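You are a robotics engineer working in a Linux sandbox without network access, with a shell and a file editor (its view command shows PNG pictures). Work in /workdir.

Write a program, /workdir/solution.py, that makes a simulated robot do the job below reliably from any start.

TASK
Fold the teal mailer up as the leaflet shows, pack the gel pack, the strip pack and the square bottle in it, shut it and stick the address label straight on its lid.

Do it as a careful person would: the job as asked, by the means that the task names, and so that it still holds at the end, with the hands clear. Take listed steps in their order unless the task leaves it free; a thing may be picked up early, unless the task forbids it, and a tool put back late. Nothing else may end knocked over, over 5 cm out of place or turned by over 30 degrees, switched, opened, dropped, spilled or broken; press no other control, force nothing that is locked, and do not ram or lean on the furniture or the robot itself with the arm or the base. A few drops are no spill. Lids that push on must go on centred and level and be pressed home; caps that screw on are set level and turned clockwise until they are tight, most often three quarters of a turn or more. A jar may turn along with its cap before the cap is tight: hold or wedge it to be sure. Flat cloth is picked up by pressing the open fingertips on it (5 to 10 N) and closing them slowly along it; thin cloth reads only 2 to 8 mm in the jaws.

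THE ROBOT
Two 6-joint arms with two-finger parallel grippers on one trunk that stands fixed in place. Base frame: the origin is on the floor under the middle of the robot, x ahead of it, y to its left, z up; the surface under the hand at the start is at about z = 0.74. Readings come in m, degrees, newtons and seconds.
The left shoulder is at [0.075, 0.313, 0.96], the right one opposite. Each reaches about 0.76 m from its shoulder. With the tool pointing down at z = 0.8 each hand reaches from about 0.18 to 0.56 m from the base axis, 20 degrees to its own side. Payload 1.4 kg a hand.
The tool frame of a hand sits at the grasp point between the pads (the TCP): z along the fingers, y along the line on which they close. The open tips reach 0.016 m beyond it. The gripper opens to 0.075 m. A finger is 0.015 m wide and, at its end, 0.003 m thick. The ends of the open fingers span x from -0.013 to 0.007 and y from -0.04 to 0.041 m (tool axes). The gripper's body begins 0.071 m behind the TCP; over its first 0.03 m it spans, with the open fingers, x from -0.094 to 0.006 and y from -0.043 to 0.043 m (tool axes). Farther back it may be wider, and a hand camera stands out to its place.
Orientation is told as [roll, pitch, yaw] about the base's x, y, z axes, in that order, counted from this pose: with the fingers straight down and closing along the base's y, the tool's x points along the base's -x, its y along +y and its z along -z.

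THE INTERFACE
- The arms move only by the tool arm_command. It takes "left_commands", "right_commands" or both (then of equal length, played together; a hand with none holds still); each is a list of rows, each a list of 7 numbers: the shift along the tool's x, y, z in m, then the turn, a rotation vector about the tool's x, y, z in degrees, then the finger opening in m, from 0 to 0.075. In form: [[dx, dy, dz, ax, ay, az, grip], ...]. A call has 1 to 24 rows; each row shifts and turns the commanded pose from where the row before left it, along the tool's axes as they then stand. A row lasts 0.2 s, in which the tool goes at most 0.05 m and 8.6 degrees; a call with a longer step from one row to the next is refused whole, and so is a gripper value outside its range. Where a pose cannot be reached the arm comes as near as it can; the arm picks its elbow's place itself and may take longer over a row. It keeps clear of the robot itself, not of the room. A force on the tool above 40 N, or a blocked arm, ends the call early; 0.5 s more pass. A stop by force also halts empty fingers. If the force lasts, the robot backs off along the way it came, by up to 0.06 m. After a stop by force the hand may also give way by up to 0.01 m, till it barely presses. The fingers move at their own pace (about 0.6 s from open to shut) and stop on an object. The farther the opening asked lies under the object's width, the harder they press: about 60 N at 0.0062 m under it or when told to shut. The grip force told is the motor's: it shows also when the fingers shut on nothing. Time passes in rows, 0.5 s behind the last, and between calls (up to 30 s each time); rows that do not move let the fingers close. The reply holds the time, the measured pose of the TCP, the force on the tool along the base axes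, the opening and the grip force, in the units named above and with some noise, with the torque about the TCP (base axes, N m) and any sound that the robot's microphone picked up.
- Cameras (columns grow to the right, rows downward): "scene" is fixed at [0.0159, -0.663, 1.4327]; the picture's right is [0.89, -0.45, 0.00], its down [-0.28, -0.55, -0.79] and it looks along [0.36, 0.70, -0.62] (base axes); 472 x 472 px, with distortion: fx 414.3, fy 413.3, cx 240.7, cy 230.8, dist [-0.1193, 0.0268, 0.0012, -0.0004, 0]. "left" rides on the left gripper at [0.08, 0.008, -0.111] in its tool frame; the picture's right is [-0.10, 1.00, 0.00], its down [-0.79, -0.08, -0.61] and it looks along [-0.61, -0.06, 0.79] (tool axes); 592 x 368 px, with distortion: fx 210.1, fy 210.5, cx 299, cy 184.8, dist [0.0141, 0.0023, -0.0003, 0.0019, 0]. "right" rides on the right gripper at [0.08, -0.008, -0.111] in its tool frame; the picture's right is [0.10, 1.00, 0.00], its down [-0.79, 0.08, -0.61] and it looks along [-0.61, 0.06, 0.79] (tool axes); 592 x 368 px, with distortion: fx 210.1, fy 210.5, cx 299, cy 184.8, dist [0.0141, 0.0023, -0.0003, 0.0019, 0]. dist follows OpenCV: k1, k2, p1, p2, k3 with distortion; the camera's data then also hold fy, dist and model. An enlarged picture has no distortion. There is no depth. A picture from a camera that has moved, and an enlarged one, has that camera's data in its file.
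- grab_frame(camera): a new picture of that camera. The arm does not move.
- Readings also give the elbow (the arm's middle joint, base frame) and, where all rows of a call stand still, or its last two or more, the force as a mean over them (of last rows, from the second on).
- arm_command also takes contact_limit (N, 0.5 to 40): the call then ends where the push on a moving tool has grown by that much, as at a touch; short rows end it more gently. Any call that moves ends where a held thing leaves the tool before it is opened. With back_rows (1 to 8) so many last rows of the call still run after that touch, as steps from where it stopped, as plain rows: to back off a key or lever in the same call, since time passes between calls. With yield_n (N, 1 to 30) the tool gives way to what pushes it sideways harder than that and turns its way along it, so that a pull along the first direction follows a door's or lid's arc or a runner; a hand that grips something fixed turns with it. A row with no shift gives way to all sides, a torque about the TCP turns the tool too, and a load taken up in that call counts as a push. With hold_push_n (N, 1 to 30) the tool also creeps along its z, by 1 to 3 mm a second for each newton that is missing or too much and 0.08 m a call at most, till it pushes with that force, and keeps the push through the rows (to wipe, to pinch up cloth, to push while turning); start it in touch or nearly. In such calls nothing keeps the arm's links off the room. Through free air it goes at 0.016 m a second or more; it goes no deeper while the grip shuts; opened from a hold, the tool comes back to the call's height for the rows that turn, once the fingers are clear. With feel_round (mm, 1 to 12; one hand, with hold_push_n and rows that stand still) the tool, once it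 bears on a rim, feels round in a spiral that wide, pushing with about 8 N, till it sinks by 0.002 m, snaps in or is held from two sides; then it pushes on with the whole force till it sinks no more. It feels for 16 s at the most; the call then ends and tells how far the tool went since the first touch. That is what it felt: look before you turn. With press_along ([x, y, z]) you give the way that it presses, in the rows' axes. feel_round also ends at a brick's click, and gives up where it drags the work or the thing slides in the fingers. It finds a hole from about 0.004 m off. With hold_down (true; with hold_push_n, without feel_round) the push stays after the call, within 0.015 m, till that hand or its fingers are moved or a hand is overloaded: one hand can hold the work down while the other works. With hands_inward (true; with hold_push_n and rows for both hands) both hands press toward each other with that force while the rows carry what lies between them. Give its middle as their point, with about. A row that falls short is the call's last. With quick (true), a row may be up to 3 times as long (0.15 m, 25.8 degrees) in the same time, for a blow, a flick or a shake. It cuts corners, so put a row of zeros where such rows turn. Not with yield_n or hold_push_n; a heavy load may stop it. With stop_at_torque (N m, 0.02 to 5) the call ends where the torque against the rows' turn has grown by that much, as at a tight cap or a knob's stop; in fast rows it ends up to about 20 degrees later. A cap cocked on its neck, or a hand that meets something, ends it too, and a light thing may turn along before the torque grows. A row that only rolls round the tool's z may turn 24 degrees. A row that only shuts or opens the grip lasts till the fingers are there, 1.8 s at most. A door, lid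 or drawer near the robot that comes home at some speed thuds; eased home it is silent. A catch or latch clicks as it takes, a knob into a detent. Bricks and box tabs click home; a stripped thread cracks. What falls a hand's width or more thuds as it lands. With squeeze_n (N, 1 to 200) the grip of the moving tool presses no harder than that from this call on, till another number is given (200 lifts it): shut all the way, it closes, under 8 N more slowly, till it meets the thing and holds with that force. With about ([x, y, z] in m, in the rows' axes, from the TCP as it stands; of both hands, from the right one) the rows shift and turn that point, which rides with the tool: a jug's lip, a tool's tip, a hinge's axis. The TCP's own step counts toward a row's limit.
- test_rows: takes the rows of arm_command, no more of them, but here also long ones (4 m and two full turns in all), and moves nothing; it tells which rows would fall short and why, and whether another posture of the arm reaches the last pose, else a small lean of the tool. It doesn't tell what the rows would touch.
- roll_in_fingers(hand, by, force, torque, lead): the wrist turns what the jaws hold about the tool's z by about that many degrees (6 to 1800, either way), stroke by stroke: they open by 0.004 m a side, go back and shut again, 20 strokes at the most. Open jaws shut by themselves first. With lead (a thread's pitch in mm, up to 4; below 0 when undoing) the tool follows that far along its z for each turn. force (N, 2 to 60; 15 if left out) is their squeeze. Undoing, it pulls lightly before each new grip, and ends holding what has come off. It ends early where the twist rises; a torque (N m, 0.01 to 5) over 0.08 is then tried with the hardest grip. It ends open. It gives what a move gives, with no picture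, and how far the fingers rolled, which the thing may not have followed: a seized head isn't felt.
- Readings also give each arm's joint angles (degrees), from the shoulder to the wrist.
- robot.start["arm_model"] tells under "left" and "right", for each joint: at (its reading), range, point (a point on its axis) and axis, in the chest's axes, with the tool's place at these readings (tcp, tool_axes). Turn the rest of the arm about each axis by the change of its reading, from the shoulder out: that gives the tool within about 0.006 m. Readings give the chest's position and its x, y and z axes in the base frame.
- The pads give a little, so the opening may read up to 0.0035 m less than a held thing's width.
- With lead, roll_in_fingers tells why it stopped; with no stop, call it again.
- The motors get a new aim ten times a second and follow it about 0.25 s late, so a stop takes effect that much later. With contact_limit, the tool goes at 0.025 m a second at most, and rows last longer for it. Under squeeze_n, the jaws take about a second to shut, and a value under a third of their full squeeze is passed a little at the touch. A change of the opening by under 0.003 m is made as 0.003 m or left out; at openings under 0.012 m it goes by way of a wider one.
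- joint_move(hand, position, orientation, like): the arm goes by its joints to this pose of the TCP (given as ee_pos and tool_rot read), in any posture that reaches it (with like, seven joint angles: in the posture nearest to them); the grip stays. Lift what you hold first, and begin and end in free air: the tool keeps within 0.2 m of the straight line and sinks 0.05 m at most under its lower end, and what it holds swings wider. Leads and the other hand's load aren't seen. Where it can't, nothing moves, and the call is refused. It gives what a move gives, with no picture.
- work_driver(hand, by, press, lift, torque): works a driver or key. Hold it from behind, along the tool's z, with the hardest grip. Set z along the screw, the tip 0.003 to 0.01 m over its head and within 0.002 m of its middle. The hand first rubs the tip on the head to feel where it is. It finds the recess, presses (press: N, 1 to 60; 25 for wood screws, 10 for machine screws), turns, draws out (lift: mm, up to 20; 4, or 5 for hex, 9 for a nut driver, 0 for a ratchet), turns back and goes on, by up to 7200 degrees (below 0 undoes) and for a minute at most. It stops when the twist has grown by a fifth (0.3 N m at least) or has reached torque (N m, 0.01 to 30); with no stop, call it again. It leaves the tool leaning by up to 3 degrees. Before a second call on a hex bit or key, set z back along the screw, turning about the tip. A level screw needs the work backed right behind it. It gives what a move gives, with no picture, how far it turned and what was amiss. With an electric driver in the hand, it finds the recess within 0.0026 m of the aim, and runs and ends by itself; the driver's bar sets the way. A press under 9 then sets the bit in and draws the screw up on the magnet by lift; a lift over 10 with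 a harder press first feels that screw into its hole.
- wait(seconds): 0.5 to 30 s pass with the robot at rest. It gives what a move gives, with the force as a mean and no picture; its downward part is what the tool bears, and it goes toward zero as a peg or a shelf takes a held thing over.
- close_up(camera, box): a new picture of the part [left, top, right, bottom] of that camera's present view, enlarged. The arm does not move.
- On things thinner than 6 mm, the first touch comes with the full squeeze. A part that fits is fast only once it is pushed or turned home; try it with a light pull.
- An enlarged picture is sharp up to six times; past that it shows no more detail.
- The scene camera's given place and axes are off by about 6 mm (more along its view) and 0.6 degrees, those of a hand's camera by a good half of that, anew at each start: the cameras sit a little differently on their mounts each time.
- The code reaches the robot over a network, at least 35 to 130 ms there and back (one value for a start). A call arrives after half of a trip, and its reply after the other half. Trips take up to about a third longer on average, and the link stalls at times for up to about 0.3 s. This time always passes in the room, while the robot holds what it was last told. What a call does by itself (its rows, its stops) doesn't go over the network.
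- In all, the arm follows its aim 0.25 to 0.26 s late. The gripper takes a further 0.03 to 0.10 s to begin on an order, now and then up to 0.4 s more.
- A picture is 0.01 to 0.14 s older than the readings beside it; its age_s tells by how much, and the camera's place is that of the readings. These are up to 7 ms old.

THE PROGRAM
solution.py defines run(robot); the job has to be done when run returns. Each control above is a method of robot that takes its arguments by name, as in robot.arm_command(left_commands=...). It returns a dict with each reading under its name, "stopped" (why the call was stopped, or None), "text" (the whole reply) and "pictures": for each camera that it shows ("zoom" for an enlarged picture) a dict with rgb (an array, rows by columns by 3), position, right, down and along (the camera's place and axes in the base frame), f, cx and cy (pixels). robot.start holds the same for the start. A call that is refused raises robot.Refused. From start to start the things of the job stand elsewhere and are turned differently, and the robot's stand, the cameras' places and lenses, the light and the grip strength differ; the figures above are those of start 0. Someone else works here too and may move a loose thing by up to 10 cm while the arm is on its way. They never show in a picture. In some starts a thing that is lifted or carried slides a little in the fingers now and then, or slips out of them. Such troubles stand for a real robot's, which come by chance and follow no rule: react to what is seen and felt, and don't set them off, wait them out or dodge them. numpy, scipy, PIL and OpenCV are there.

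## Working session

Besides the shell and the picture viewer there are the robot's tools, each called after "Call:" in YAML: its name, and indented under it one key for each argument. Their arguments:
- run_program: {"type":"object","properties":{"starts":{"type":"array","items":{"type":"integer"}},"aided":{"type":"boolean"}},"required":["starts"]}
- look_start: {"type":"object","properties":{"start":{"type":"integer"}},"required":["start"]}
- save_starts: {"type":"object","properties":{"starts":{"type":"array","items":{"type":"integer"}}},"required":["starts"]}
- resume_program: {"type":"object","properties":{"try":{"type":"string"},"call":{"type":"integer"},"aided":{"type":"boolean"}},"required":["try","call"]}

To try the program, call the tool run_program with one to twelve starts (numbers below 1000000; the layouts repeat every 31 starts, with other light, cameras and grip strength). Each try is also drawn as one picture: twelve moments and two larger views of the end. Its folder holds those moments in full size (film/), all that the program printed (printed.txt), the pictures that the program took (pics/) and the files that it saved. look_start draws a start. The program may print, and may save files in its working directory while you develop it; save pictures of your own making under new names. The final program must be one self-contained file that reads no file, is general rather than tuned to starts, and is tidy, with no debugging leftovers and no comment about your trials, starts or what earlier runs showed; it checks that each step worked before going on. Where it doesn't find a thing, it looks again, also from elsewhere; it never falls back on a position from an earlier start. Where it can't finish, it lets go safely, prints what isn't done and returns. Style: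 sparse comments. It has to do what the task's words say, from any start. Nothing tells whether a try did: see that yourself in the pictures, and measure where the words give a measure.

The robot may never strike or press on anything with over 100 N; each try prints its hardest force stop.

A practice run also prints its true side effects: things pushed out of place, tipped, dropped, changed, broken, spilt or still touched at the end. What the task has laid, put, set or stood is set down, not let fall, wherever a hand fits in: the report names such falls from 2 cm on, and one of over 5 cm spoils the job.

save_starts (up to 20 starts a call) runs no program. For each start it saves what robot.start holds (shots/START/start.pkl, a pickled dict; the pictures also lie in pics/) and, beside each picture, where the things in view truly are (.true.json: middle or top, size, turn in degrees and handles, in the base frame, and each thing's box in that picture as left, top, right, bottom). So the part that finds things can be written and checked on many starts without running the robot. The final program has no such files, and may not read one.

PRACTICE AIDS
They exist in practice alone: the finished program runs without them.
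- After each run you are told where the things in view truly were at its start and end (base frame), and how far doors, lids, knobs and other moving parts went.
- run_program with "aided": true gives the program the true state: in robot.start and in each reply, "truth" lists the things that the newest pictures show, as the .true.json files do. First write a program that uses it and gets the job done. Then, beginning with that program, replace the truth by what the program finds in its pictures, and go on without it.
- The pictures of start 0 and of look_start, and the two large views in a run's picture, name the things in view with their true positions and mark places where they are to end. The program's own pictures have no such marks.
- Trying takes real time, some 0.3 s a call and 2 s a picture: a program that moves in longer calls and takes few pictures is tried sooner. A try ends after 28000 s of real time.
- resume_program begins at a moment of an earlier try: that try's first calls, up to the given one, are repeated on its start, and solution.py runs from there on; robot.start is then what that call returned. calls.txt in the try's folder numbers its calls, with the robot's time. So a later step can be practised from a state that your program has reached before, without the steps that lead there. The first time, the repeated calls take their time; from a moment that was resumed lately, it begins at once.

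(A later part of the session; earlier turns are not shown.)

Call:
run_program:
  starts: [1011,1012,1013,1014,1015,1016,1017,1018,1019,1020,1021,1022]

```text
start 1011: the program ran to its end; ended at 962 s after 573 calls; force stops 2, the hardest at 40 N; side effects: none; picture: runs/138_start1011/film.png
truly, at the start (base frame, m): teal mailer middle [0.42, -0.015, 0.741], turned -103.0 degrees; gel pack middle [0.636, 0.212, 0.748], turned -163.0 degrees; teal mailer inside top [0.424, -0.016, 0.743], turned -103.0 degrees; strip pack middle [0.453, 0.272, 0.748], turned -94.0 degrees; square bottle middle [0.378, 0.226, 0.755], turned -90.0 degrees; address label middle [0.64, -0.417, 0.815], turned -112.0 degrees; teal mailer right front ear middle [0.314, -0.112, 0.741], turned to -0.0 degrees (shut 90.0, open 0.0); teal mailer right outer wall middle [0.391, -0.14, 0.741], turned to -0.0 degrees (shut 90.0, open 0.0); teal mailer right wall top middle [0.384, -0.171, 0.741], turned to 0.0 degrees (shut 90.0, open 0.0); teal mailer right inner wall middle [0.376, -0.202, 0.741], turned to 0.0 degrees (shut 90.0, open 0.0); teal mailer front wall middle [0.34, 0.003, 0.741], turned to 0.0 degrees (shut 90.0, open 0.0); teal mailer right back ear middle [0.473, -0.15, 0.741], turned to 0.0 degrees (shut 90.0, open 0.0); teal mailer back wall middle [0.501, -0.034, 0.741], turned to -0.0 degrees (shut 90.0, open 0.0); teal mailer left front ear middle [0.368, 0.119, 0.741], turned to -0.0 degrees (shut 90.0, open 0.0); teal mailer right lid wing middle [0.556, -0.158, 0.741], turned to 0.0 degrees (shut 90.0, open 0.0); manifold lid middle [0.393, 0.674, 0.765], turned -90.0 degrees
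truly, at the end (base frame, m): teal mailer middle [0.413, -0.005, 0.741], turned -83.0 degrees; gel pack middle [0.41, 0.019, 0.751], turned 96.0 degrees; strip pack middle [0.409, 0.02, 0.768], turned -84.0 degrees; square bottle middle [0.428, -0.052, 0.758], turned -173.0 degrees; address label middle [0.415, -0.028, 0.799], turned -84.0 degrees; teal mailer left wall top middle [0.401, 0.089, 0.8], turned to 86.6 degrees (shut 90.0, open 0.0); teal mailer right wall top middle [0.425, -0.1, 0.799], turned to 91.4 degrees (shut 90.0, open 0.0); teal mailer left front ear middle [0.37, 0.085, 0.769], turned to 89.5 degrees (shut 90.0, open 0.0); teal mailer right front ear middle [0.394, -0.104, 0.769], turned to 89.5 degrees (shut 90.0, open 0.0); teal mailer left outer wall middle [0.4, 0.092, 0.771], turned to 89.5 degrees (shut 90.0, open 0.0); teal mailer left inner wall middle [0.401, 0.085, 0.771], turned to 92.7 degrees (shut 90.0, open 0.0); teal mailer left lid wing middle [0.403, 0.076, 0.777], turned to 103.2 degrees (shut 90.0, open 0.0); teal mailer right outer wall middle [0.425, -0.103, 0.771], turned to 89.5 degrees (shut 90.0, open 0.0); teal mailer right inner wall middle [0.424, -0.096, 0.771], turned to 87.9 degrees (shut 90.0, open 0.0); teal mailer front wall middle [0.359, -0.012, 0.77], turned to 89.3 degrees (shut 90.0, open 0.0); teal mailer tuck flap middle [0.362, -0.012, 0.769], turned to 88.1 degrees (shut 90.0, open 0.0)
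truly, parts that move: teal mailer right front ear turns from 90 (shut) to 0 (open) degrees: -0 at the start, -49.8 to 138.4 on the way, 89.5 at the end; teal mailer right outer wall turns from 90 (shut) to 0 (open) degrees: -0 at the start, -0 to 90.4 on the way, 89.5 at the end; teal mailer right wall top turns from 90 (shut) to 0 (open) degrees: 0 at the start, -0.1 to 98.3 on the way, 91.4 at the end; teal mailer right inner wall turns from 90 (shut) to 0 (open) degrees: 0 at the start, 0 to 100.1 on the way, 87.9 at the end; teal mailer front wall turns from 90 (shut) to 0 (open) degrees: 0 at the start, 0 to 153.8 on the way, 89.3 at the end; teal mailer right back ear turns from 90 (shut) to 0 (open) degrees: 0 at the start, -0.4 to 148.7 on the way, 89.5 at the end; teal mailer back wall turns from 90 (shut) to 0 (open) degrees: -0 at the start, -1.2 to 134.4 on the way, 91.1 at the end; teal mailer left front ear turns from 90 (shut) to 0 (open) degrees: -0 at the start, -49.8 to 144.1 on the way, 89.5 at the end
The mailer is folded, packed, shut and labelled.

start 1012: the program ran to its end; ended at 990 s after 567 calls; force stops 0; side effects: none; picture: runs/138_start1012/film.png
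truly, at the start (base frame, m): teal mailer middle [0.358, -0.155, 0.742], turned -56.0 degrees; gel pack middle [0.423, 0.174, 0.748], turned -161.0 degrees; teal mailer inside top [0.362, -0.153, 0.743], turned -56.0 degrees; strip pack middle [0.388, 0.281, 0.748], turned 96.0 degrees; square bottle middle [0.313, 0.133, 0.755], turned -64.0 degrees; address label middle [0.499, -0.391, 0.815], turned -114.0 degrees; teal mailer left inner wall middle [0.25, 0.003, 0.742], turned to -0.0 degrees (shut 90.0, open 0.0); teal mailer left back ear middle [0.359, -0.011, 0.742], turned to -0.0 degrees (shut 90.0, open 0.0); teal mailer left wall top middle [0.268, -0.023, 0.742], turned to -0.0 degrees (shut 90.0, open 0.0); teal mailer left lid wing middle [0.434, 0.028, 0.742], turned to -0.0 degrees (shut 90.0, open 0.0); teal mailer front wall middle [0.29, -0.202, 0.742], turned to -0.0 degrees (shut 90.0, open 0.0); teal mailer left outer wall middle [0.286, -0.05, 0.742], turned to -0.0 degrees (shut 90.0, open 0.0); teal mailer left front ear middle [0.224, -0.103, 0.742], turned to -0.0 degrees (shut 90.0, open 0.0); teal mailer back wall middle [0.427, -0.108, 0.742], turned to -0.0 degrees (shut 90.0, open 0.0); teal mailer right front ear middle [0.358, -0.299, 0.742], turned to -0.0 degrees (shut 90.0, open 0.0); teal mailer right outer wall middle [0.43, -0.26, 0.742], turned to -0.0 degrees (shut 90.0, open 0.0)
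truly, at the end (base frame, m): teal mailer middle [0.388, -0.006, 0.741], turned -84.0 degrees; gel pack middle [0.383, 0.014, 0.751], turned 97.0 degrees; strip pack middle [0.383, 0.02, 0.768], turned -83.0 degrees; square bottle middle [0.403, -0.054, 0.758], turned -174.0 degrees; address label middle [0.389, -0.03, 0.799], turned -84.0 degrees; teal mailer right wall top middle [0.399, -0.101, 0.8], turned to 84.7 degrees (shut 90.0, open 0.0); teal mailer left wall top middle [0.378, 0.088, 0.8], turned to 79.9 degrees (shut 90.0, open 0.0); teal mailer right front ear middle [0.369, -0.104, 0.769], turned to 89.5 degrees (shut 90.0, open 0.0); teal mailer left front ear middle [0.347, 0.085, 0.769], turned to 89.5 degrees (shut 90.0, open 0.0); teal mailer right outer wall middle [0.399, -0.104, 0.771], turned to 89.5 degrees (shut 90.0, open 0.0); teal mailer left outer wall middle [0.377, 0.091, 0.771], turned to 89.6 degrees (shut 90.0, open 0.0); teal mailer right inner wall middle [0.399, -0.097, 0.772], turned to 94.6 degrees (shut 90.0, open 0.0); teal mailer left inner wall middle [0.378, 0.084, 0.772], turned to 99.3 degrees (shut 90.0, open 0.0); teal mailer left lid wing middle [0.38, 0.075, 0.777], turned to 103.3 degrees (shut 90.0, open 0.0); label feeder middle [0.533, -0.406, 0.777], turned -114.0 degrees; teal mailer front wall middle [0.334, -0.013, 0.77], turned to 89.3 degrees (shut 90.0, open 0.0)
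truly, parts that move: teal mailer left inner wall turns from 90 (shut) to 0 (open) degrees: -0 at the start, -0 to 112.3 on the way, 99.3 at the end; teal mailer left back ear turns from 90 (shut) to 0 (open) degrees: -0 at the start, -0.1 to 147.7 on the way, 89.5 at the end; teal mailer left wall top turns from 90 (shut) to 0 (open) degrees: -0 at the start, -0 to 98.6 on the way, 79.9 at the end; teal mailer left lid wing turns from 90 (shut) to 0 (open) degrees: -0 at the start, -0.5 to 172 on the way, 103.3 at the end; teal mailer front wall turns from 90 (shut) to 0 (open) degrees: -0 at the start, -0 to 154.5 on the way, 89.3 at the end; teal mailer left outer wall turns from 90 (shut) to 0 (open) degrees: -0 at the start, -0 to 90.5 on the way, 89.6 at the end; teal mailer left front ear turns from 90 (shut) to 0 (open) degrees: -0 at the start, -52 to 151.3 on the way, 89.5 at the end; teal mailer back wall turns from 90 (shut) to 0 (open) degrees: -0 at the start, -1.2 to 134 on the way, 91.1 at the end
The mailer is folded, packed, shut and labelled.

start 1013: the program ran to its end; ended at 972 s after 557 calls; force stops 0; side effects: none; picture: runs/138_start1013/film.png
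truly, at the start (base frame, m): teal mailer middle [0.379, 0.04, 0.741], turned -90.0 degrees; gel pack middle [0.576, 0.208, 0.748], turned 174.0 degrees; teal mailer inside top [0.383, 0.04, 0.743], turned -90.0 degrees; strip pack middle [0.293, 0.217, 0.75], turned -175.0 degrees; square bottle middle [0.369, 0.342, 0.755], turned -138.0 degrees; address label middle [0.517, -0.312, 0.815], turned -79.0 degrees; teal mailer right front ear middle [0.298, -0.079, 0.741], turned to -0.0 degrees (shut 90.0, open 0.0); teal mailer right outer wall middle [0.379, -0.087, 0.741], turned to -0.0 degrees (shut 90.0, open 0.0); teal mailer right wall top middle [0.38, -0.12, 0.741], turned to 0.0 degrees (shut 90.0, open 0.0); teal mailer right inner wall middle [0.38, -0.151, 0.741], turned to 0.0 degrees (shut 90.0, open 0.0); teal mailer front wall middle [0.296, 0.04, 0.741], turned to 0.0 degrees (shut 90.0, open 0.0); teal mailer right back ear middle [0.461, -0.078, 0.741], turned to 0.0 degrees (shut 90.0, open 0.0); teal mailer left inner wall middle [0.379, 0.232, 0.741], turned to 0.0 degrees (shut 90.0, open 0.0); teal mailer left front ear middle [0.297, 0.159, 0.741], turned to -0.0 degrees (shut 90.0, open 0.0); teal mailer left wall top middle [0.379, 0.2, 0.741], turned to 0.0 degrees (shut 90.0, open 0.0); teal mailer left outer wall middle [0.379, 0.168, 0.741], turned to -0.0 degrees (shut 90.0, open 0.0)
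truly, at the end (base frame, m): teal mailer middle [0.383, 0.009, 0.741], turned -85.0 degrees; gel pack middle [0.374, 0.03, 0.751], turned 95.0 degrees; strip pack middle [0.376, 0.035, 0.768], turned 95.0 degrees; square bottle middle [0.395, -0.038, 0.758], turned -174.0 degrees; address label middle [0.383, -0.014, 0.799], turned -85.0 degrees; teal mailer left wall top middle [0.374, 0.104, 0.799], turned to 90.9 degrees (shut 90.0, open 0.0); teal mailer right wall top middle [0.392, -0.086, 0.8], turned to 87.6 degrees (shut 90.0, open 0.0); teal mailer right front ear middle [0.362, -0.089, 0.769], turned to 89.5 degrees (shut 90.0, open 0.0); teal mailer left front ear middle [0.344, 0.101, 0.769], turned to 89.5 degrees (shut 90.0, open 0.0); teal mailer left outer wall middle [0.374, 0.107, 0.771], turned to 89.5 degrees (shut 90.0, open 0.0); teal mailer right outer wall middle [0.392, -0.089, 0.771], turned to 89.5 degrees (shut 90.0, open 0.0); teal mailer left inner wall middle [0.374, 0.1, 0.771], turned to 88.4 degrees (shut 90.0, open 0.0); teal mailer right inner wall middle [0.392, -0.082, 0.771], turned to 91.7 degrees (shut 90.0, open 0.0); teal mailer left lid wing middle [0.376, 0.091, 0.777], turned to 103.2 degrees (shut 90.0, open 0.0); label feeder middle [0.554, -0.305, 0.777], turned -79.0 degrees; teal mailer front wall middle [0.329, 0.004, 0.77], turned to 89.3 degrees (shut 90.0, open 0.0)
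truly, parts that move: teal mailer right front ear turns from 90 (shut) to 0 (open) degrees: -0 at the start, -56.3 to 137.8 on the way, 89.5 at the end; teal mailer right outer wall turns from 90 (shut) to 0 (open) degrees: -0 at the start, -0.1 to 90.5 on the way, 89.5 at the end; teal mailer right wall top turns from 90 (shut) to 0 (open) degrees: 0 at the start, 0 to 98.3 on the way, 87.6 at the end; teal mailer right inner wall turns from 90 (shut) to 0 (open) degrees: 0 at the start, 0 to 109 on the way, 91.7 at the end; teal mailer front wall turns from 90 (shut) to 0 (open) degrees: 0 at the start, 0 to 155.7 on the way, 89.3 at the end; teal mailer right back ear turns from 90 (shut) to 0 (open) degrees: 0 at the start, -0.5 to 151.1 on the way, 89.5 at the end; teal mailer left inner wall turns from 90 (shut) to 0 (open) degrees: 0 at the start, 0 to 108.5 on the way, 88.4 at the end; teal mailer left front ear turns from 90 (shut) to 0 (open) degrees: -0 at the start, -56.3 to 162.5 on the way, 89.5 at the end
The mailer is folded, packed, shut and labelled.

start 1014: the program ran to its end; ended at 967 s after 575 calls; force stops 0; side effects: none; picture: runs/138_start1014/film.png
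truly, at the start (base frame, m): teal mailer middle [0.406, -0.006, 0.741], turned -63.0 degrees; gel pack middle [0.612, 0.219, 0.748], turned 176.0 degrees; teal mailer inside top [0.41, -0.004, 0.743], turned -63.0 degrees; strip pack middle [0.462, 0.295, 0.748], turned 81.0 degrees; square bottle middle [0.6, 0.128, 0.758], turned -22.0 degrees; address label middle [0.552, -0.405, 0.815], turned -105.0 degrees; teal mailer front wall middle [0.333, -0.044, 0.741], turned to 0.0 degrees (shut 90.0, open 0.0); teal mailer right front ear middle [0.388, -0.149, 0.741], turned to -0.0 degrees (shut 90.0, open 0.0); teal mailer right outer wall middle [0.464, -0.119, 0.741], turned to -0.0 degrees (shut 90.0, open 0.0); teal mailer right wall top middle [0.479, -0.148, 0.741], turned to 0.0 degrees (shut 90.0, open 0.0); teal mailer left front ear middle [0.279, 0.062, 0.741], turned to -0.0 degrees (shut 90.0, open 0.0); teal mailer right inner wall middle [0.494, -0.176, 0.741], turned to 0.0 degrees (shut 90.0, open 0.0); teal mailer right back ear middle [0.533, -0.074, 0.741], turned to 0.0 degrees (shut 90.0, open 0.0); teal mailer left outer wall middle [0.348, 0.108, 0.741], turned to -0.0 degrees (shut 90.0, open 0.0); teal mailer back wall middle [0.48, 0.032, 0.741], turned to -0.0 degrees (shut 90.0, open 0.0); teal mailer left wall top middle [0.333, 0.136, 0.741], turned to 0.0 degrees (shut 90.0, open 0.0)
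truly, at the end (base frame, m): teal mailer middle [0.396, -0.014, 0.741], turned -86.0 degrees; gel pack middle [0.389, 0.006, 0.751], turned 94.0 degrees; strip pack middle [0.389, 0.013, 0.768], turned -85.0 degrees; square bottle middle [0.409, -0.062, 0.758], turned 4.0 degrees; address label middle [0.397, -0.036, 0.799], turned -86.0 degrees; teal mailer left wall top middle [0.388, 0.081, 0.8], turned to 87.7 degrees (shut 90.0, open 0.0); teal mailer right wall top middle [0.403, -0.109, 0.799], turned to 91.7 degrees (shut 90.0, open 0.0); teal mailer right front ear middle [0.372, -0.111, 0.769], turned to 89.5 degrees (shut 90.0, open 0.0); teal mailer left front ear middle [0.358, 0.078, 0.769], turned to 89.5 degrees (shut 90.0, open 0.0); teal mailer left outer wall middle [0.388, 0.084, 0.771], turned to 89.5 degrees (shut 90.0, open 0.0); teal mailer right outer wall middle [0.403, -0.112, 0.771], turned to 89.5 degrees (shut 90.0, open 0.0); teal mailer left inner wall middle [0.389, 0.077, 0.771], turned to 91.6 degrees (shut 90.0, open 0.0); teal mailer right inner wall middle [0.403, -0.105, 0.771], turned to 87.6 degrees (shut 90.0, open 0.0); teal mailer right lid wing middle [0.403, -0.096, 0.777], turned to 103.2 degrees (shut 90.0, open 0.0); teal mailer left lid wing middle [0.39, 0.068, 0.777], turned to 103.3 degrees (shut 90.0, open 0.0); teal mailer front wall middle [0.341, -0.018, 0.77], turned to 89.2 degrees (shut 90.0, open 0.0)
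truly, parts that move: teal mailer front wall turns from 90 (shut) to 0 (open) degrees: 0 at the start, 0 to 154 on the way, 89.2 at the end; teal mailer right front ear turns from 90 (shut) to 0 (open) degrees: -0 at the start, -50.4 to 139.2 on the way, 89.5 at the end; teal mailer right outer wall turns from 90 (shut) to 0 (open) degrees: -0 at the start, -0.1 to 90.5 on the way, 89.5 at the end; teal mailer right wall top turns from 90 (shut) to 0 (open) degrees: 0 at the start, 0 to 98.3 on the way, 91.7 at the end; teal mailer left front ear turns from 90 (shut) to 0 (open) degrees: -0 at the start, -50.4 to 156.9 on the way, 89.5 at the end; teal mailer right inner wall turns from 90 (shut) to 0 (open) degrees: 0 at the start, 0 to 108.2 on the way, 87.6 at the end; teal mailer right back ear turns from 90 (shut) to 0 (open) degrees: 0 at the start, -0.8 to 147.6 on the way, 89.5 at the end; teal mailer left outer wall turns from 90 (shut) to 0 (open) degrees: -0 at the start, -0 to 90.5 on the way, 89.5 at the end
The mailer is folded, packed, shut and labelled.

start 1015: the program ran to its end; ended at 908 s after 546 calls; force stops 0; side effects: none; picture: runs/138_start1015/film.png
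truly, at the start (base frame, m): teal mailer middle [0.45, 0.081, 0.742], turned -142.0 degrees; gel pack middle [0.385, 0.301, 0.748], turned -141.0 degrees; teal mailer inside top [0.452, 0.078, 0.743], turned -142.0 degrees; strip pack middle [0.634, 0.337, 0.748], turned 88.0 degrees; square bottle middle [0.435, 0.442, 0.755], turned -30.0 degrees; address label middle [0.586, -0.255, 0.815], turned -94.0 degrees; teal mailer right inner wall middle [0.298, -0.035, 0.742], turned to -0.0 degrees (shut 90.0, open 0.0); teal mailer right wall top middle [0.323, -0.016, 0.742], turned to -0.0 degrees (shut 90.0, open 0.0); teal mailer right outer wall middle [0.349, 0.004, 0.742], turned to -0.0 degrees (shut 90.0, open 0.0); teal mailer right front ear middle [0.306, 0.074, 0.742], turned to -0.0 degrees (shut 90.0, open 0.0); teal mailer right back ear middle [0.405, -0.056, 0.742], turned to -0.0 degrees (shut 90.0, open 0.0); teal mailer right lid wing middle [0.465, -0.115, 0.742], turned to -0.0 degrees (shut 90.0, open 0.0); teal mailer front wall middle [0.4, 0.147, 0.742], turned to -0.0 degrees (shut 90.0, open 0.0); teal mailer back wall middle [0.501, 0.015, 0.742], turned to -0.0 degrees (shut 90.0, open 0.0); manifold lid middle [0.343, 0.774, 0.765], turned -90.0 degrees; teal mailer lid middle [0.55, -0.049, 0.742], turned to 0.0 degrees (shut 90.0, open 0.0)
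truly, at the end (base frame, m): teal mailer middle [0.389, -0.013, 0.741], turned -89.0 degrees; gel pack middle [0.384, 0.011, 0.751], turned 90.0 degrees; strip pack middle [0.382, 0.012, 0.768], turned -89.0 degrees; square bottle middle [0.395, -0.061, 0.758], turned 1.0 degrees; address label middle [0.391, -0.036, 0.799], turned -89.0 degrees; teal mailer right wall top middle [0.39, -0.108, 0.8], turned to 85.8 degrees (shut 90.0, open 0.0); teal mailer left wall top middle [0.388, 0.082, 0.8], turned to 87.1 degrees (shut 90.0, open 0.0); teal mailer right front ear middle [0.359, -0.109, 0.769], turned to 89.5 degrees (shut 90.0, open 0.0); teal mailer right outer wall middle [0.39, -0.112, 0.771], turned to 89.5 degrees (shut 90.0, open 0.0); teal mailer left front ear middle [0.357, 0.082, 0.769], turned to 89.5 degrees (shut 90.0, open 0.0); teal mailer right inner wall middle [0.39, -0.104, 0.772], turned to 93.4 degrees (shut 90.0, open 0.0); teal mailer left outer wall middle [0.388, 0.085, 0.771], turned to 89.5 degrees (shut 90.0, open 0.0); teal mailer right lid wing middle [0.391, -0.095, 0.776], turned to 103.1 degrees (shut 90.0, open 0.0); teal mailer left inner wall middle [0.388, 0.078, 0.771], turned to 92.2 degrees (shut 90.0, open 0.0); teal mailer left lid wing middle [0.389, 0.069, 0.777], turned to 103.3 degrees (shut 90.0, open 0.0); teal mailer front wall middle [0.335, -0.014, 0.77], turned to 89.3 degrees (shut 90.0, open 0.0)
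truly, parts that move: teal mailer right inner wall turns from 90 (shut) to 0 (open) degrees: -0 at the start, -0 to 105.8 on the way, 93.4 at the end; teal mailer right wall top turns from 90 (shut) to 0 (open) degrees: -0 at the start, -0 to 98.6 on the way, 85.8 at the end; teal mailer right outer wall turns from 90 (shut) to 0 (open) degrees: -0 at the start, -0 to 90.5 on the way, 89.5 at the end; teal mailer right front ear turns from 90 (shut) to 0 (open) degrees: -0 at the start, -53.7 to 140.3 on the way, 89.5 at the end; teal mailer right back ear turns from 90 (shut) to 0 (open) degrees: -0 at the start, -1.2 to 146.7 on the way, 89.5 at the end; teal mailer right lid wing turns from 90 (shut) to 0 (open) degrees: -0 at the start, -0 to 172 on the way, 103.1 at the end; teal mailer front wall turns from 90 (shut) to 0 (open) degrees: -0 at the start, -0 to 154.9 on the way, 89.3 at the end; teal mailer back wall turns from 90 (shut) to 0 (open) degrees: -0 at the start, -0.7 to 135.2 on the way, 91.1 at the end
The mailer is folded, packed, shut and labelled.

start 1016: the program ran to its end; ended at 1018 s after 606 calls; force stops 0; side effects: none; picture: runs/138_start1016/film.png
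truly, at the start (base frame, m): teal mailer middle [0.427, 0.038, 0.741], turned -126.0 degrees; gel pack middle [0.556, 0.283, 0.748], turned 134.0 degrees; teal mailer inside top [0.43, 0.036, 0.743], turned -126.0 degrees; strip pack middle [0.37, 0.262, 0.748], turned -16.0 degrees; square bottle middle [0.329, 0.394, 0.755], turned 168.0 degrees; address label middle [0.37, -0.389, 0.815], turned -109.0 degrees; teal mailer right wall top middle [0.334, -0.092, 0.741], turned to 0.0 degrees (shut 90.0, open 0.0); teal mailer right inner wall middle [0.315, -0.118, 0.741], turned to 0.0 degrees (shut 90.0, open 0.0); teal mailer right outer wall middle [0.353, -0.066, 0.741], turned to -0.0 degrees (shut 90.0, open 0.0); teal mailer right front ear middle [0.291, -0.011, 0.741], turned to -0.0 degrees (shut 90.0, open 0.0); teal mailer right back ear middle [0.424, -0.106, 0.741], turned to 0.0 degrees (shut 90.0, open 0.0); teal mailer front wall middle [0.36, 0.086, 0.741], turned to 0.0 degrees (shut 90.0, open 0.0); teal mailer right lid wing middle [0.498, -0.146, 0.741], turned to 0.0 degrees (shut 90.0, open 0.0); teal mailer back wall middle [0.494, -0.01, 0.741], turned to -0.0 degrees (shut 90.0, open 0.0); teal mailer left front ear middle [0.429, 0.182, 0.741], turned to -0.0 degrees (shut 90.0, open 0.0); teal mailer lid middle [0.561, -0.058, 0.741], turned to -0.0 degrees (shut 90.0, open 0.0)
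truly, at the end (base frame, m): teal mailer middle [0.383, 0.0, 0.741], turned -82.0 degrees; address label middle [0.386, -0.02, 0.799], turned -82.0 degrees; label feeder middle [0.405, -0.402, 0.777], turned -109.0 degrees; teal mailer right wall top middle [0.396, -0.095, 0.8], turned to 81.7 degrees (shut 90.0, open 0.0); teal mailer left wall top middle [0.371, 0.094, 0.799], turned to 90.5 degrees (shut 90.0, open 0.0); teal mailer right front ear middle [0.365, -0.099, 0.769], turned to 89.5 degrees (shut 90.0, open 0.0); teal mailer right outer wall middle [0.396, -0.098, 0.771], turned to 89.6 degrees (shut 90.0, open 0.0); teal mailer left front ear middle [0.34, 0.09, 0.769], turned to 89.5 degrees (shut 90.0, open 0.0); teal mailer right inner wall middle [0.395, -0.091, 0.772], turned to 97.5 degrees (shut 90.0, open 0.0); teal mailer left outer wall middle [0.37, 0.097, 0.771], turned to 89.5 degrees (shut 90.0, open 0.0); teal mailer left inner wall middle [0.371, 0.09, 0.771], turned to 88.8 degrees (shut 90.0, open 0.0); teal mailer left lid wing middle [0.373, 0.081, 0.777], turned to 103.2 degrees (shut 90.0, open 0.0); teal mailer front wall middle [0.329, -0.007, 0.77], turned to 89.3 degrees (shut 90.0, open 0.0); teal mailer tuck flap middle [0.332, -0.007, 0.769], turned to 88.1 degrees (shut 90.0, open 0.0); teal mailer lid middle [0.384, 0.0, 0.797], turned to 91.4 degrees (shut 90.0, open 0.0); teal mailer back wall middle [0.436, 0.007, 0.771], turned to 91.1 degrees (shut 90.0, open 0.0)
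truly, parts that move: teal mailer right wall top turns from 90 (shut) to 0 (open) degrees: 0 at the start, 0 to 99.4 on the way, 81.7 at the end; teal mailer right inner wall turns from 90 (shut) to 0 (open) degrees: 0 at the start, 0 to 99.3 on the way, 97.5 at the end; teal mailer right outer wall turns from 90 (shut) to 0 (open) degrees: -0 at the start, -0.1 to 90.5 on the way, 89.6 at the end; teal mailer right front ear turns from 90 (shut) to 0 (open) degrees: -0 at the start, -54.4 to 138.2 on the way, 89.5 at the end; teal mailer right back ear turns from 90 (shut) to 0 (open) degrees: 0 at the start, -0.1 to 146.5 on the way, 89.5 at the end; teal mailer front wall turns from 90 (shut) to 0 (open) degrees: 0 at the start, 0 to 155.2 on the way, 89.3 at the end; teal mailer right lid wing turns from 90 (shut) to 0 (open) degrees: 0 at the start, 0 to 172 on the way, 103.2 at the end; teal mailer back wall turns from 90 (shut) to 0 (open) degrees: -0 at the start, -0.6 to 133 on the way, 91.1 at the end
The mailer is folded, packed, shut and labelled.

start 1017: the program ran to its end; ended at 983 s after 569 calls; force stops 0; side effects: none; picture: runs/138_start1017/film.png
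truly, at the start (base frame, m): teal mailer middle [0.461, -0.19, 0.741], turned -86.0 degrees; gel pack middle [0.649, 0.195, 0.748], turned 21.0 degrees; teal mailer inside top [0.465, -0.189, 0.743], turned -86.0 degrees; strip pack middle [0.532, 0.152, 0.748], turned -115.0 degrees; square bottle middle [0.396, 0.109, 0.755], turned -140.0 degrees; address label middle [0.613, -0.503, 0.815], turned -80.0 degrees; teal mailer front wall middle [0.379, -0.196, 0.741], turned to 0.0 degrees (shut 90.0, open 0.0); teal mailer left front ear middle [0.371, -0.077, 0.741], turned to -0.0 degrees (shut 90.0, open 0.0); teal mailer right front ear middle [0.389, -0.314, 0.741], turned to -0.0 degrees (shut 90.0, open 0.0); teal mailer left outer wall middle [0.452, -0.063, 0.741], turned to -0.0 degrees (shut 90.0, open 0.0); teal mailer right outer wall middle [0.471, -0.317, 0.741], turned to -0.0 degrees (shut 90.0, open 0.0); teal mailer left wall top middle [0.449, -0.03, 0.741], turned to 0.0 degrees (shut 90.0, open 0.0); teal mailer back wall middle [0.544, -0.184, 0.741], turned to -0.0 degrees (shut 90.0, open 0.0); teal mailer right wall top middle [0.473, -0.349, 0.741], turned to 0.0 degrees (shut 90.0, open 0.0); teal mailer left inner wall middle [0.447, 0.001, 0.741], turned to 0.0 degrees (shut 90.0, open 0.0); teal mailer left back ear middle [0.534, -0.065, 0.741], turned to 0.0 degrees (shut 90.0, open 0.0)
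truly, at the end (base frame, m): teal mailer middle [0.377, -0.009, 0.741], turned -91.0 degrees; gel pack middle [0.374, 0.012, 0.751], turned 88.0 degrees; teal mailer inside top [0.381, -0.01, 0.743], turned -91.0 degrees; strip pack middle [0.376, 0.016, 0.768], turned 88.0 degrees; square bottle middle [0.385, -0.059, 0.758], turned 177.0 degrees; address label middle [0.385, -0.029, 0.799], turned -90.0 degrees; teal mailer right wall top middle [0.376, -0.105, 0.8], turned to 81.5 degrees (shut 90.0, open 0.0); teal mailer left wall top middle [0.379, 0.086, 0.8], turned to 88.3 degrees (shut 90.0, open 0.0); teal mailer right front ear middle [0.345, -0.104, 0.769], turned to 89.5 degrees (shut 90.0, open 0.0); teal mailer right outer wall middle [0.376, -0.108, 0.771], turned to 89.6 degrees (shut 90.0, open 0.0); teal mailer left front ear middle [0.349, 0.086, 0.769], turned to 89.5 degrees (shut 90.0, open 0.0); teal mailer right inner wall middle [0.376, -0.101, 0.772], turned to 97.7 degrees (shut 90.0, open 0.0); teal mailer left outer wall middle [0.379, 0.089, 0.771], turned to 89.5 degrees (shut 90.0, open 0.0); teal mailer left inner wall middle [0.379, 0.082, 0.771], turned to 90.9 degrees (shut 90.0, open 0.0); teal mailer left lid wing middle [0.38, 0.073, 0.777], turned to 103.3 degrees (shut 90.0, open 0.0); teal mailer lid middle [0.378, -0.009, 0.797], turned to 91.4 degrees (shut 90.0, open 0.0)
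truly, parts that move: teal mailer front wall turns from 90 (shut) to 0 (open) degrees: 0 at the start, 0 to 154.5 on the way, 89.3 at the end; teal mailer left front ear turns from 90 (shut) to 0 (open) degrees: -0 at the start, -52.2 to 152.5 on the way, 89.5 at the end; teal mailer right front ear turns from 90 (shut) to 0 (open) degrees: -0 at the start, -52.2 to 139.7 on the way, 89.5 at the end; teal mailer left outer wall turns from 90 (shut) to 0 (open) degrees: -0 at the start, -0 to 90.5 on the way, 89.5 at the end; teal mailer right outer wall turns from 90 (shut) to 0 (open) degrees: -0 at the start, -0 to 90.5 on the way, 89.6 at the end; teal mailer left wall top turns from 90 (shut) to 0 (open) degrees: 0 at the start, 0 to 98.2 on the way, 88.3 at the end; teal mailer back wall turns from 90 (shut) to 0 (open) degrees: -0 at the start, -1.3 to 134.7 on the way, 91.2 at the end; teal mailer right wall top turns from 90 (shut) to 0 (open) degrees: 0 at the start, 0 to 99 on the way, 81.5 at the end
The mailer is folded, packed, shut and labelled.

start 1018: the program ran to its end; ended at 989 s after 569 calls; force stops 1, the hardest at 40 N; side effects: none; picture: runs/138_start1018/film.png
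truly, at the start (base frame, m): teal mailer middle [0.443, -0.138, 0.741], turned -111.0 degrees; gel pack middle [0.52, 0.215, 0.748], turned -84.0 degrees; teal mailer inside top [0.447, -0.139, 0.743], turned -111.0 degrees; strip pack middle [0.389, 0.116, 0.748], turned 103.0 degrees; square bottle middle [0.392, 0.224, 0.755], turned 127.0 degrees; address label middle [0.438, -0.522, 0.815], turned -100.0 degrees; teal mailer right front ear middle [0.324, -0.219, 0.741], turned to -0.0 degrees (shut 90.0, open 0.0); teal mailer front wall middle [0.366, -0.108, 0.741], turned to 0.0 degrees (shut 90.0, open 0.0); teal mailer right outer wall middle [0.397, -0.257, 0.741], turned to -0.0 degrees (shut 90.0, open 0.0); teal mailer right wall top middle [0.386, -0.287, 0.741], turned to 0.0 degrees (shut 90.0, open 0.0); teal mailer right inner wall middle [0.374, -0.317, 0.741], turned to 0.0 degrees (shut 90.0, open 0.0); teal mailer left front ear middle [0.409, 0.002, 0.741], turned to -0.0 degrees (shut 90.0, open 0.0); teal mailer right back ear middle [0.477, -0.278, 0.741], turned to 0.0 degrees (shut 90.0, open 0.0); teal mailer back wall middle [0.521, -0.168, 0.741], turned to -0.0 degrees (shut 90.0, open 0.0); teal mailer left inner wall middle [0.512, 0.041, 0.741], turned to 0.0 degrees (shut 90.0, open 0.0); teal mailer left wall top middle [0.5, 0.011, 0.741], turned to 0.0 degrees (shut 90.0, open 0.0)
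truly, at the end (base frame, m): teal mailer middle [0.383, -0.008, 0.741], turned -90.0 degrees; gel pack middle [0.382, 0.013, 0.751], turned -90.0 degrees; teal mailer inside top [0.387, -0.008, 0.743], turned -90.0 degrees; strip pack middle [0.381, 0.023, 0.768], turned 90.0 degrees; square bottle middle [0.391, -0.056, 0.758], turned 178.0 degrees; address label middle [0.378, -0.022, 0.799], turned -89.0 degrees; teal mailer right wall top middle [0.382, -0.103, 0.8], turned to 87.2 degrees (shut 90.0, open 0.0); teal mailer left wall top middle [0.383, 0.088, 0.8], turned to 87.1 degrees (shut 90.0, open 0.0); teal mailer right front ear middle [0.352, -0.103, 0.769], turned to 89.5 degrees (shut 90.0, open 0.0); teal mailer right outer wall middle [0.382, -0.106, 0.771], turned to 89.5 degrees (shut 90.0, open 0.0); teal mailer right inner wall middle [0.382, -0.099, 0.771], turned to 92.1 degrees (shut 90.0, open 0.0); teal mailer left front ear middle [0.352, 0.088, 0.769], turned to 89.5 degrees (shut 90.0, open 0.0); teal mailer left outer wall middle [0.383, 0.091, 0.771], turned to 89.5 degrees (shut 90.0, open 0.0); teal mailer left inner wall middle [0.383, 0.084, 0.771], turned to 92.2 degrees (shut 90.0, open 0.0); teal mailer left lid wing middle [0.384, 0.075, 0.777], turned to 103.3 degrees (shut 90.0, open 0.0); teal mailer lid middle [0.383, -0.008, 0.797], turned to 91.3 degrees (shut 90.0, open 0.0)
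truly, parts that move: teal mailer right front ear turns from 90 (shut) to 0 (open) degrees: -0 at the start, -56.1 to 138.9 on the way, 89.5 at the end; teal mailer front wall turns from 90 (shut) to 0 (open) degrees: 0 at the start, 0 to 155.7 on the way, 89.2 at the end; teal mailer right outer wall turns from 90 (shut) to 0 (open) degrees: -0 at the start, -0 to 90.5 on the way, 89.5 at the end; teal mailer right wall top turns from 90 (shut) to 0 (open) degrees: 0 at the start, -0.1 to 99.3 on the way, 87.2 at the end; teal mailer right inner wall turns from 90 (shut) to 0 (open) degrees: 0 at the start, -0.1 to 108.2 on the way, 92.1 at the end; teal mailer left front ear turns from 90 (shut) to 0 (open) degrees: -0 at the start, -56.1 to 156.2 on the way, 89.5 at the end; teal mailer right back ear turns from 90 (shut) to 0 (open) degrees: 0 at the start, -0.1 to 146.2 on the way, 89.5 at the end; teal mailer back wall turns from 90 (shut) to 0 (open) degrees: -0 at the start, -1.4 to 133.4 on the way, 91.2 at the end
The mailer is folded, packed, shut and labelled.

start 1019: the program ran to its end; ended at 907 s after 527 calls; force stops 0; side effects: none; picture: runs/138_start1019/film.png
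truly, at the start (base frame, m): teal mailer middle [0.49, 0.03, 0.742], turned -129.0 degrees; gel pack middle [0.546, 0.275, 0.748], turned -35.0 degrees; teal mailer inside top [0.493, 0.027, 0.743], turned -129.0 degrees; strip pack middle [0.564, 0.396, 0.748], turned 82.0 degrees; square bottle middle [0.41, 0.248, 0.755], turned -108.0 degrees; address label middle [0.571, -0.319, 0.815], turned -81.0 degrees; teal mailer right front ear middle [0.352, -0.012, 0.742], turned to -0.0 degrees (shut 90.0, open 0.0); teal mailer right inner wall middle [0.37, -0.12, 0.742], turned to -0.0 degrees (shut 90.0, open 0.0); teal mailer right wall top middle [0.39, -0.095, 0.742], turned to -0.0 degrees (shut 90.0, open 0.0); teal mailer right outer wall middle [0.41, -0.07, 0.742], turned to -0.0 degrees (shut 90.0, open 0.0); manifold lid middle [0.393, 0.774, 0.765], turned -90.0 degrees; teal mailer front wall middle [0.425, 0.081, 0.742], turned to -0.0 degrees (shut 90.0, open 0.0); teal mailer right back ear middle [0.479, -0.114, 0.742], turned to -0.0 degrees (shut 90.0, open 0.0); stopcock holder middle [0.5, 0.79, 0.748], turned -90.0 degrees; teal mailer back wall middle [0.555, -0.022, 0.742], turned to -0.0 degrees (shut 90.0, open 0.0); teal mailer right lid wing middle [0.551, -0.158, 0.742], turned to -0.0 degrees (shut 90.0, open 0.0)
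truly, at the end (base frame, m): teal mailer middle [0.39, -0.005, 0.741], turned -89.0 degrees; gel pack middle [0.384, 0.014, 0.751], turned -90.0 degrees; strip pack middle [0.383, 0.017, 0.768], turned 90.0 degrees; square bottle middle [0.398, -0.053, 0.758], turned -179.0 degrees; address label middle [0.391, -0.024, 0.799], turned -89.0 degrees; teal mailer right wall top middle [0.391, -0.1, 0.8], turned to 83.4 degrees (shut 90.0, open 0.0); teal mailer left wall top middle [0.389, 0.09, 0.799], turned to 90.9 degrees (shut 90.0, open 0.0); teal mailer right front ear middle [0.36, -0.1, 0.769], turned to 89.5 degrees (shut 90.0, open 0.0); teal mailer left front ear middle [0.358, 0.09, 0.769], turned to 89.5 degrees (shut 90.0, open 0.0); teal mailer right outer wall middle [0.391, -0.103, 0.771], turned to 89.6 degrees (shut 90.0, open 0.0); teal mailer left outer wall middle [0.389, 0.094, 0.771], turned to 89.5 degrees (shut 90.0, open 0.0); teal mailer right inner wall middle [0.391, -0.096, 0.772], turned to 95.9 degrees (shut 90.0, open 0.0); teal mailer left inner wall middle [0.389, 0.087, 0.771], turned to 88.4 degrees (shut 90.0, open 0.0); teal mailer left lid wing middle [0.39, 0.077, 0.777], turned to 103.2 degrees (shut 90.0, open 0.0); teal mailer lid middle [0.39, -0.005, 0.797], turned to 91.4 degrees (shut 90.0, open 0.0); teal mailer front wall middle [0.336, -0.005, 0.77], turned to 89.3 degrees (shut 90.0, open 0.0)
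truly, parts that move: teal mailer right front ear turns from 90 (shut) to 0 (open) degrees: -0 at the start, -53.5 to 140.1 on the way, 89.5 at the end; teal mailer right inner wall turns from 90 (shut) to 0 (open) degrees: -0 at the start, -0 to 108.5 on the way, 95.9 at the end; teal mailer right wall top turns from 90 (shut) to 0 (open) degrees: -0 at the start, -0 to 98.3 on the way, 83.4 at the end; teal mailer right outer wall turns from 90 (shut) to 0 (open) degrees: -0 at the start, -0 to 90.4 on the way, 89.6 at the end; teal mailer front wall turns from 90 (shut) to 0 (open) degrees: -0 at the start, -0 to 154.9 on the way, 89.3 at the end; teal mailer right back ear turns from 90 (shut) to 0 (open) degrees: -0 at the start, -0.1 to 148.3 on the way, 89.5 at the end; teal mailer back wall turns from 90 (shut) to 0 (open) degrees: -0 at the start, -0.3 to 134.2 on the way, 91.2 at the end; teal mailer right lid wing turns from 90 (shut) to 0 (open) degrees: -0 at the start, -0 to 172 on the way, 103.1 at the end
The mailer is folded, packed, shut and labelled.

start 1020: the program ran to its end; ended at 990 s after 579 calls; force stops 0; side effects: none; picture: runs/138_start1020/film.png
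truly, at the start (base frame, m): teal mailer middle [0.467, -0.074, 0.741], turned -111.0 degrees; gel pack middle [0.601, 0.28, 0.748], turned -142.0 degrees; teal mailer inside top [0.47, -0.075, 0.743], turned -111.0 degrees; strip pack middle [0.696, 0.176, 0.748], turned 2.0 degrees; square bottle middle [0.422, 0.23, 0.755], turned 117.0 degrees; address label middle [0.462, -0.451, 0.815], turned -75.0 degrees; teal mailer right front ear middle [0.347, -0.154, 0.741], turned to -0.0 degrees (shut 90.0, open 0.0); teal mailer front wall middle [0.389, -0.044, 0.741], turned to 0.0 degrees (shut 90.0, open 0.0); teal mailer right outer wall middle [0.42, -0.192, 0.741], turned to -0.0 degrees (shut 90.0, open 0.0); teal mailer right wall top middle [0.409, -0.223, 0.741], turned to 0.0 degrees (shut 90.0, open 0.0); teal mailer right inner wall middle [0.397, -0.252, 0.741], turned to 0.0 degrees (shut 90.0, open 0.0); teal mailer right back ear middle [0.5, -0.214, 0.741], turned to 0.0 degrees (shut 90.0, open 0.0); teal mailer left front ear middle [0.433, 0.067, 0.741], turned to -0.0 degrees (shut 90.0, open 0.0); teal mailer back wall middle [0.544, -0.104, 0.741], turned to -0.0 degrees (shut 90.0, open 0.0); teal mailer left outer wall middle [0.513, 0.045, 0.741], turned to -0.0 degrees (shut 90.0, open 0.0); manifold lid middle [0.443, 0.674, 0.765], turned -90.0 degrees
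truly, at the end (base frame, m): teal mailer middle [0.414, -0.005, 0.741], turned -80.0 degrees; gel pack middle [0.405, 0.017, 0.751], turned 100.0 degrees; strip pack middle [0.406, 0.019, 0.768], turned -80.0 degrees; square bottle middle [0.432, -0.052, 0.758], turned -170.0 degrees; address label middle [0.418, -0.028, 0.799], turned -80.0 degrees; teal mailer left wall top middle [0.398, 0.089, 0.8], turned to 84.7 degrees (shut 90.0, open 0.0); teal mailer right wall top middle [0.43, -0.099, 0.799], turned to 91.5 degrees (shut 90.0, open 0.0); teal mailer right front ear middle [0.4, -0.104, 0.769], turned to 89.5 degrees (shut 90.0, open 0.0); teal mailer left front ear middle [0.368, 0.084, 0.769], turned to 89.5 degrees (shut 90.0, open 0.0); teal mailer left outer wall middle [0.397, 0.092, 0.771], turned to 89.5 degrees (shut 90.0, open 0.0); teal mailer left inner wall middle [0.399, 0.085, 0.772], turned to 94.6 degrees (shut 90.0, open 0.0); teal mailer right outer wall middle [0.431, -0.102, 0.771], turned to 89.5 degrees (shut 90.0, open 0.0); teal mailer left lid wing middle [0.401, 0.076, 0.777], turned to 103.3 degrees (shut 90.0, open 0.0); teal mailer right inner wall middle [0.43, -0.095, 0.771], turned to 87.8 degrees (shut 90.0, open 0.0); label feeder middle [0.498, -0.442, 0.777], turned -75.0 degrees; teal mailer front wall middle [0.361, -0.014, 0.77], turned to 89.3 degrees (shut 90.0, open 0.0)
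truly, parts that move: teal mailer right front ear turns from 90 (shut) to 0 (open) degrees: -0 at the start, -53.3 to 141.2 on the way, 89.5 at the end; teal mailer front wall turns from 90 (shut) to 0 (open) degrees: 0 at the start, 0 to 154.8 on the way, 89.3 at the end; teal mailer right outer wall turns from 90 (shut) to 0 (open) degrees: -0 at the start, -0 to 90.5 on the way, 89.5 at the end; teal mailer right wall top turns from 90 (shut) to 0 (open) degrees: 0 at the start, 0 to 99.4 on the way, 91.5 at the end; teal mailer right inner wall turns from 90 (shut) to 0 (open) degrees: 0 at the start, 0 to 109.3 on the way, 87.8 at the end; teal mailer right back ear turns from 90 (shut) to 0 (open) degrees: 0 at the start, -0.2 to 146.3 on the way, 89.5 at the end; teal mailer left front ear turns from 90 (shut) to 0 (open) degrees: -0 at the start, -53.3 to 160.4 on the way, 89.5 at the end; teal mailer back wall turns from 90 (shut) to 0 (open) degrees: -0 at the start, -0.6 to 133.1 on the way, 91.1 at the end
The mailer is folded, packed, shut and labelled.

start 1021: the program ran to its end; ended at 480 s after 280 calls; force stops 0; side effects: none; picture: runs/138_start1021/film.png
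truly, at the start (base frame, m): teal mailer middle [0.464, -0.009, 0.741], turned -81.0 degrees; gel pack middle [0.536, 0.409, 0.748], turned 38.0 degrees; teal mailer inside top [0.468, -0.008, 0.743], turned -81.0 degrees; strip pack middle [0.643, 0.301, 0.748], turned -40.0 degrees; square bottle middle [0.437, 0.296, 0.755], turned 99.0 degrees; address label middle [0.565, -0.284, 0.815], turned -126.0 degrees; teal mailer right inner wall middle [0.496, -0.198, 0.741], turned to 0.0 degrees (shut 90.0, open 0.0); teal mailer right front ear middle [0.403, -0.14, 0.741], turned to -0.0 degrees (shut 90.0, open 0.0); label feeder middle [0.595, -0.306, 0.777], turned -126.0 degrees; teal mailer right wall top middle [0.491, -0.167, 0.741], turned to 0.0 degrees (shut 90.0, open 0.0); teal mailer right outer wall middle [0.485, -0.135, 0.741], turned to -0.0 degrees (shut 90.0, open 0.0); manifold lid middle [0.443, 0.774, 0.765], turned -90.0 degrees
truly, at the end (base frame, m): teal mailer middle [0.462, -0.019, 0.742], turned -39.0 degrees; gel pack middle [0.53, 0.412, 0.748], turned 59.0 degrees; teal mailer inside top [0.464, -0.015, 0.743], turned -39.0 degrees; strip pack middle [0.421, 0.354, 0.748], turned -1.0 degrees; square bottle middle [0.442, 0.488, 0.755], turned 89.0 degrees; address label middle [0.565, -0.284, 0.815], turned -126.0 degrees; teal mailer left inner wall middle [0.313, 0.102, 0.743], turned to -0.0 degrees (shut 90.0, open 0.0); teal mailer left back ear middle [0.421, 0.12, 0.742], turned to 1.0 degrees (shut 90.0, open 0.0); teal mailer left wall top middle [0.338, 0.082, 0.742], turned to -0.0 degrees (shut 90.0, open 0.0); teal mailer left lid wing middle [0.482, 0.178, 0.742], turned to 1.0 degrees (shut 90.0, open 0.0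); teal mailer left outer wall middle [0.363, 0.062, 0.742], turned to 0.6 degrees (shut 90.0, open 0.0); teal mailer front wall middle [0.415, -0.077, 0.761], turned to 42.0 degrees (shut 90.0, open 0.0); teal mailer right front ear middle [0.507, -0.151, 0.76], turned to -0.0 degrees (shut 90.0, open 0.0); teal mailer left front ear middle [0.323, -0.002, 0.76], turned to -0.0 degrees (shut 90.0, open 0.0); label feeder middle [0.595, -0.306, 0.777], turned -126.0 degrees; teal mailer lid middle [0.565, 0.109, 0.742], turned to 0.1 degrees (shut 90.0, open 0.0)
truly, parts that move: teal mailer right inner wall turns from 90 (shut) to 0 (open) degrees: 0 at the start, -0.1 to 0 on the way, -0 at the end; teal mailer right front ear turns from 90 (shut) to 0 (open) degrees: -0 at the start, -0 to -0 on the way, -0 at the end; teal mailer right wall top turns from 90 (shut) to 0 (open) degrees: 0 at the start, 0 to 0 on the way, 0 at the end; teal mailer right outer wall turns from 90 (shut) to 0 (open) degrees: -0 at the start, -0 to 0.6 on the way, 0 at the end; teal mailer left inner wall turns from 90 (shut) to 0 (open) degrees: 0 at the start, 0 to 0 on the way, -0 at the end; teal mailer left wall top turns from 90 (shut) to 0 (open) degrees: 0 at the start, 0 to 0 on the way, -0 at the end; teal mailer left front ear turns from 90 (shut) to 0 (open) degrees: -0 at the start, -0 to -0 on the way, -0 at the end; teal mailer left outer wall turns from 90 (shut) to 0 (open) degrees: -0 at the start, -0 to 0.8 on the way, 0.6 at the end
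Stopped: the front wall does not stay up. Not done: fold the front wall, fold the back wall, fold the side walls, pack, fold the lid in, see that it is shut, stick the label straight.

start 1022: the program ran to its end; ended at 968 s after 561 calls; force stops 0; side effects: none; picture: runs/138_start1022/film.png
truly, at the start (base frame, m): teal mailer middle [0.457, 0.144, 0.741], turned -93.0 degrees; gel pack middle [0.734, 0.261, 0.748], turned 111.0 degrees; teal mailer inside top [0.461, 0.144, 0.743], turned -93.0 degrees; strip pack middle [0.564, 0.393, 0.748], turned 165.0 degrees; square bottle middle [0.43, 0.452, 0.755], turned -5.0 degrees; address label middle [0.48, -0.3, 0.815], turned -75.0 degrees; teal mailer right front ear middle [0.369, 0.03, 0.741], turned to -0.0 degrees (shut 90.0, open 0.0); teal mailer left front ear middle [0.382, 0.267, 0.741], turned to -0.0 degrees (shut 90.0, open 0.0); teal mailer front wall middle [0.375, 0.148, 0.741], turned to -0.0 degrees (shut 90.0, open 0.0); teal mailer right wall top middle [0.449, -0.016, 0.741], turned to 0.0 degrees (shut 90.0, open 0.0); teal mailer right outer wall middle [0.451, 0.017, 0.741], turned to -0.0 degrees (shut 90.0, open 0.0); teal mailer right inner wall middle [0.447, -0.047, 0.741], turned to 0.0 degrees (shut 90.0, open 0.0); teal mailer left outer wall middle [0.464, 0.271, 0.741], turned to -0.0 degrees (shut 90.0, open 0.0); teal mailer left wall top middle [0.466, 0.304, 0.741], turned to 0.0 degrees (shut 90.0, open 0.0); teal mailer left inner wall middle [0.468, 0.335, 0.741], turned to 0.0 degrees (shut 90.0, open 0.0); teal mailer left back ear middle [0.545, 0.258, 0.741], turned to 0.0 degrees (shut 90.0, open 0.0)
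truly, at the end (base frame, m): teal mailer middle [0.389, -0.012, 0.741], turned -92.0 degrees; gel pack middle [0.385, 0.013, 0.751], turned -92.0 degrees; strip pack middle [0.386, 0.013, 0.768], turned 88.0 degrees; square bottle middle [0.396, -0.057, 0.758], turned -2.0 degrees; address label middle [0.39, -0.035, 0.799], turned -93.0 degrees; teal mailer right wall top middle [0.385, -0.107, 0.8], turned to 80.1 degrees (shut 90.0, open 0.0); teal mailer left wall top middle [0.393, 0.083, 0.8], turned to 86.3 degrees (shut 90.0, open 0.0); teal mailer right front ear middle [0.354, -0.106, 0.769], turned to 89.5 degrees (shut 90.0, open 0.0); teal mailer right outer wall middle [0.385, -0.111, 0.771], turned to 89.6 degrees (shut 90.0, open 0.0); teal mailer left front ear middle [0.362, 0.084, 0.769], turned to 89.5 degrees (shut 90.0, open 0.0); teal mailer right inner wall middle [0.385, -0.103, 0.772], turned to 99.1 degrees (shut 90.0, open 0.0); teal mailer left outer wall middle [0.393, 0.086, 0.771], turned to 89.5 degrees (shut 90.0, open 0.0); teal mailer left inner wall middle [0.393, 0.079, 0.771], turned to 92.9 degrees (shut 90.0, open 0.0); label feeder middle [0.516, -0.29, 0.777], turned -75.0 degrees; teal mailer left lid wing middle [0.393, 0.07, 0.777], turned to 103.3 degrees (shut 90.0, open 0.0); teal mailer lid middle [0.389, -0.012, 0.797], turned to 91.3 degrees (shut 90.0, open 0.0)
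truly, parts that move: teal mailer right front ear turns from 90 (shut) to 0 (open) degrees: -0 at the start, -51.4 to 140.3 on the way, 89.5 at the end; teal mailer left front ear turns from 90 (shut) to 0 (open) degrees: -0 at the start, -51.4 to 164.8 on the way, 89.5 at the end; teal mailer front wall turns from 90 (shut) to 0 (open) degrees: -0 at the start, -0 to 154.3 on the way, 89.2 at the end; teal mailer right wall top turns from 90 (shut) to 0 (open) degrees: 0 at the start, 0 to 98.1 on the way, 80.1 at the end; teal mailer right outer wall turns from 90 (shut) to 0 (open) degrees: -0 at the start, -0.3 to 90.4 on the way, 89.6 at the end; teal mailer right inner wall turns from 90 (shut) to 0 (open) degrees: 0 at the start, 0 to 108.9 on the way, 99.1 at the end; teal mailer left outer wall turns from 90 (shut) to 0 (open) degrees: -0 at the start, -0.1 to 90.6 on the way, 89.5 at the end; teal mailer left wall top turns from 90 (shut) to 0 (open) degrees: 0 at the start, 0 to 99.1 on the way, 86.3 at the end
The mailer is folded, packed, shut and labelled.
```

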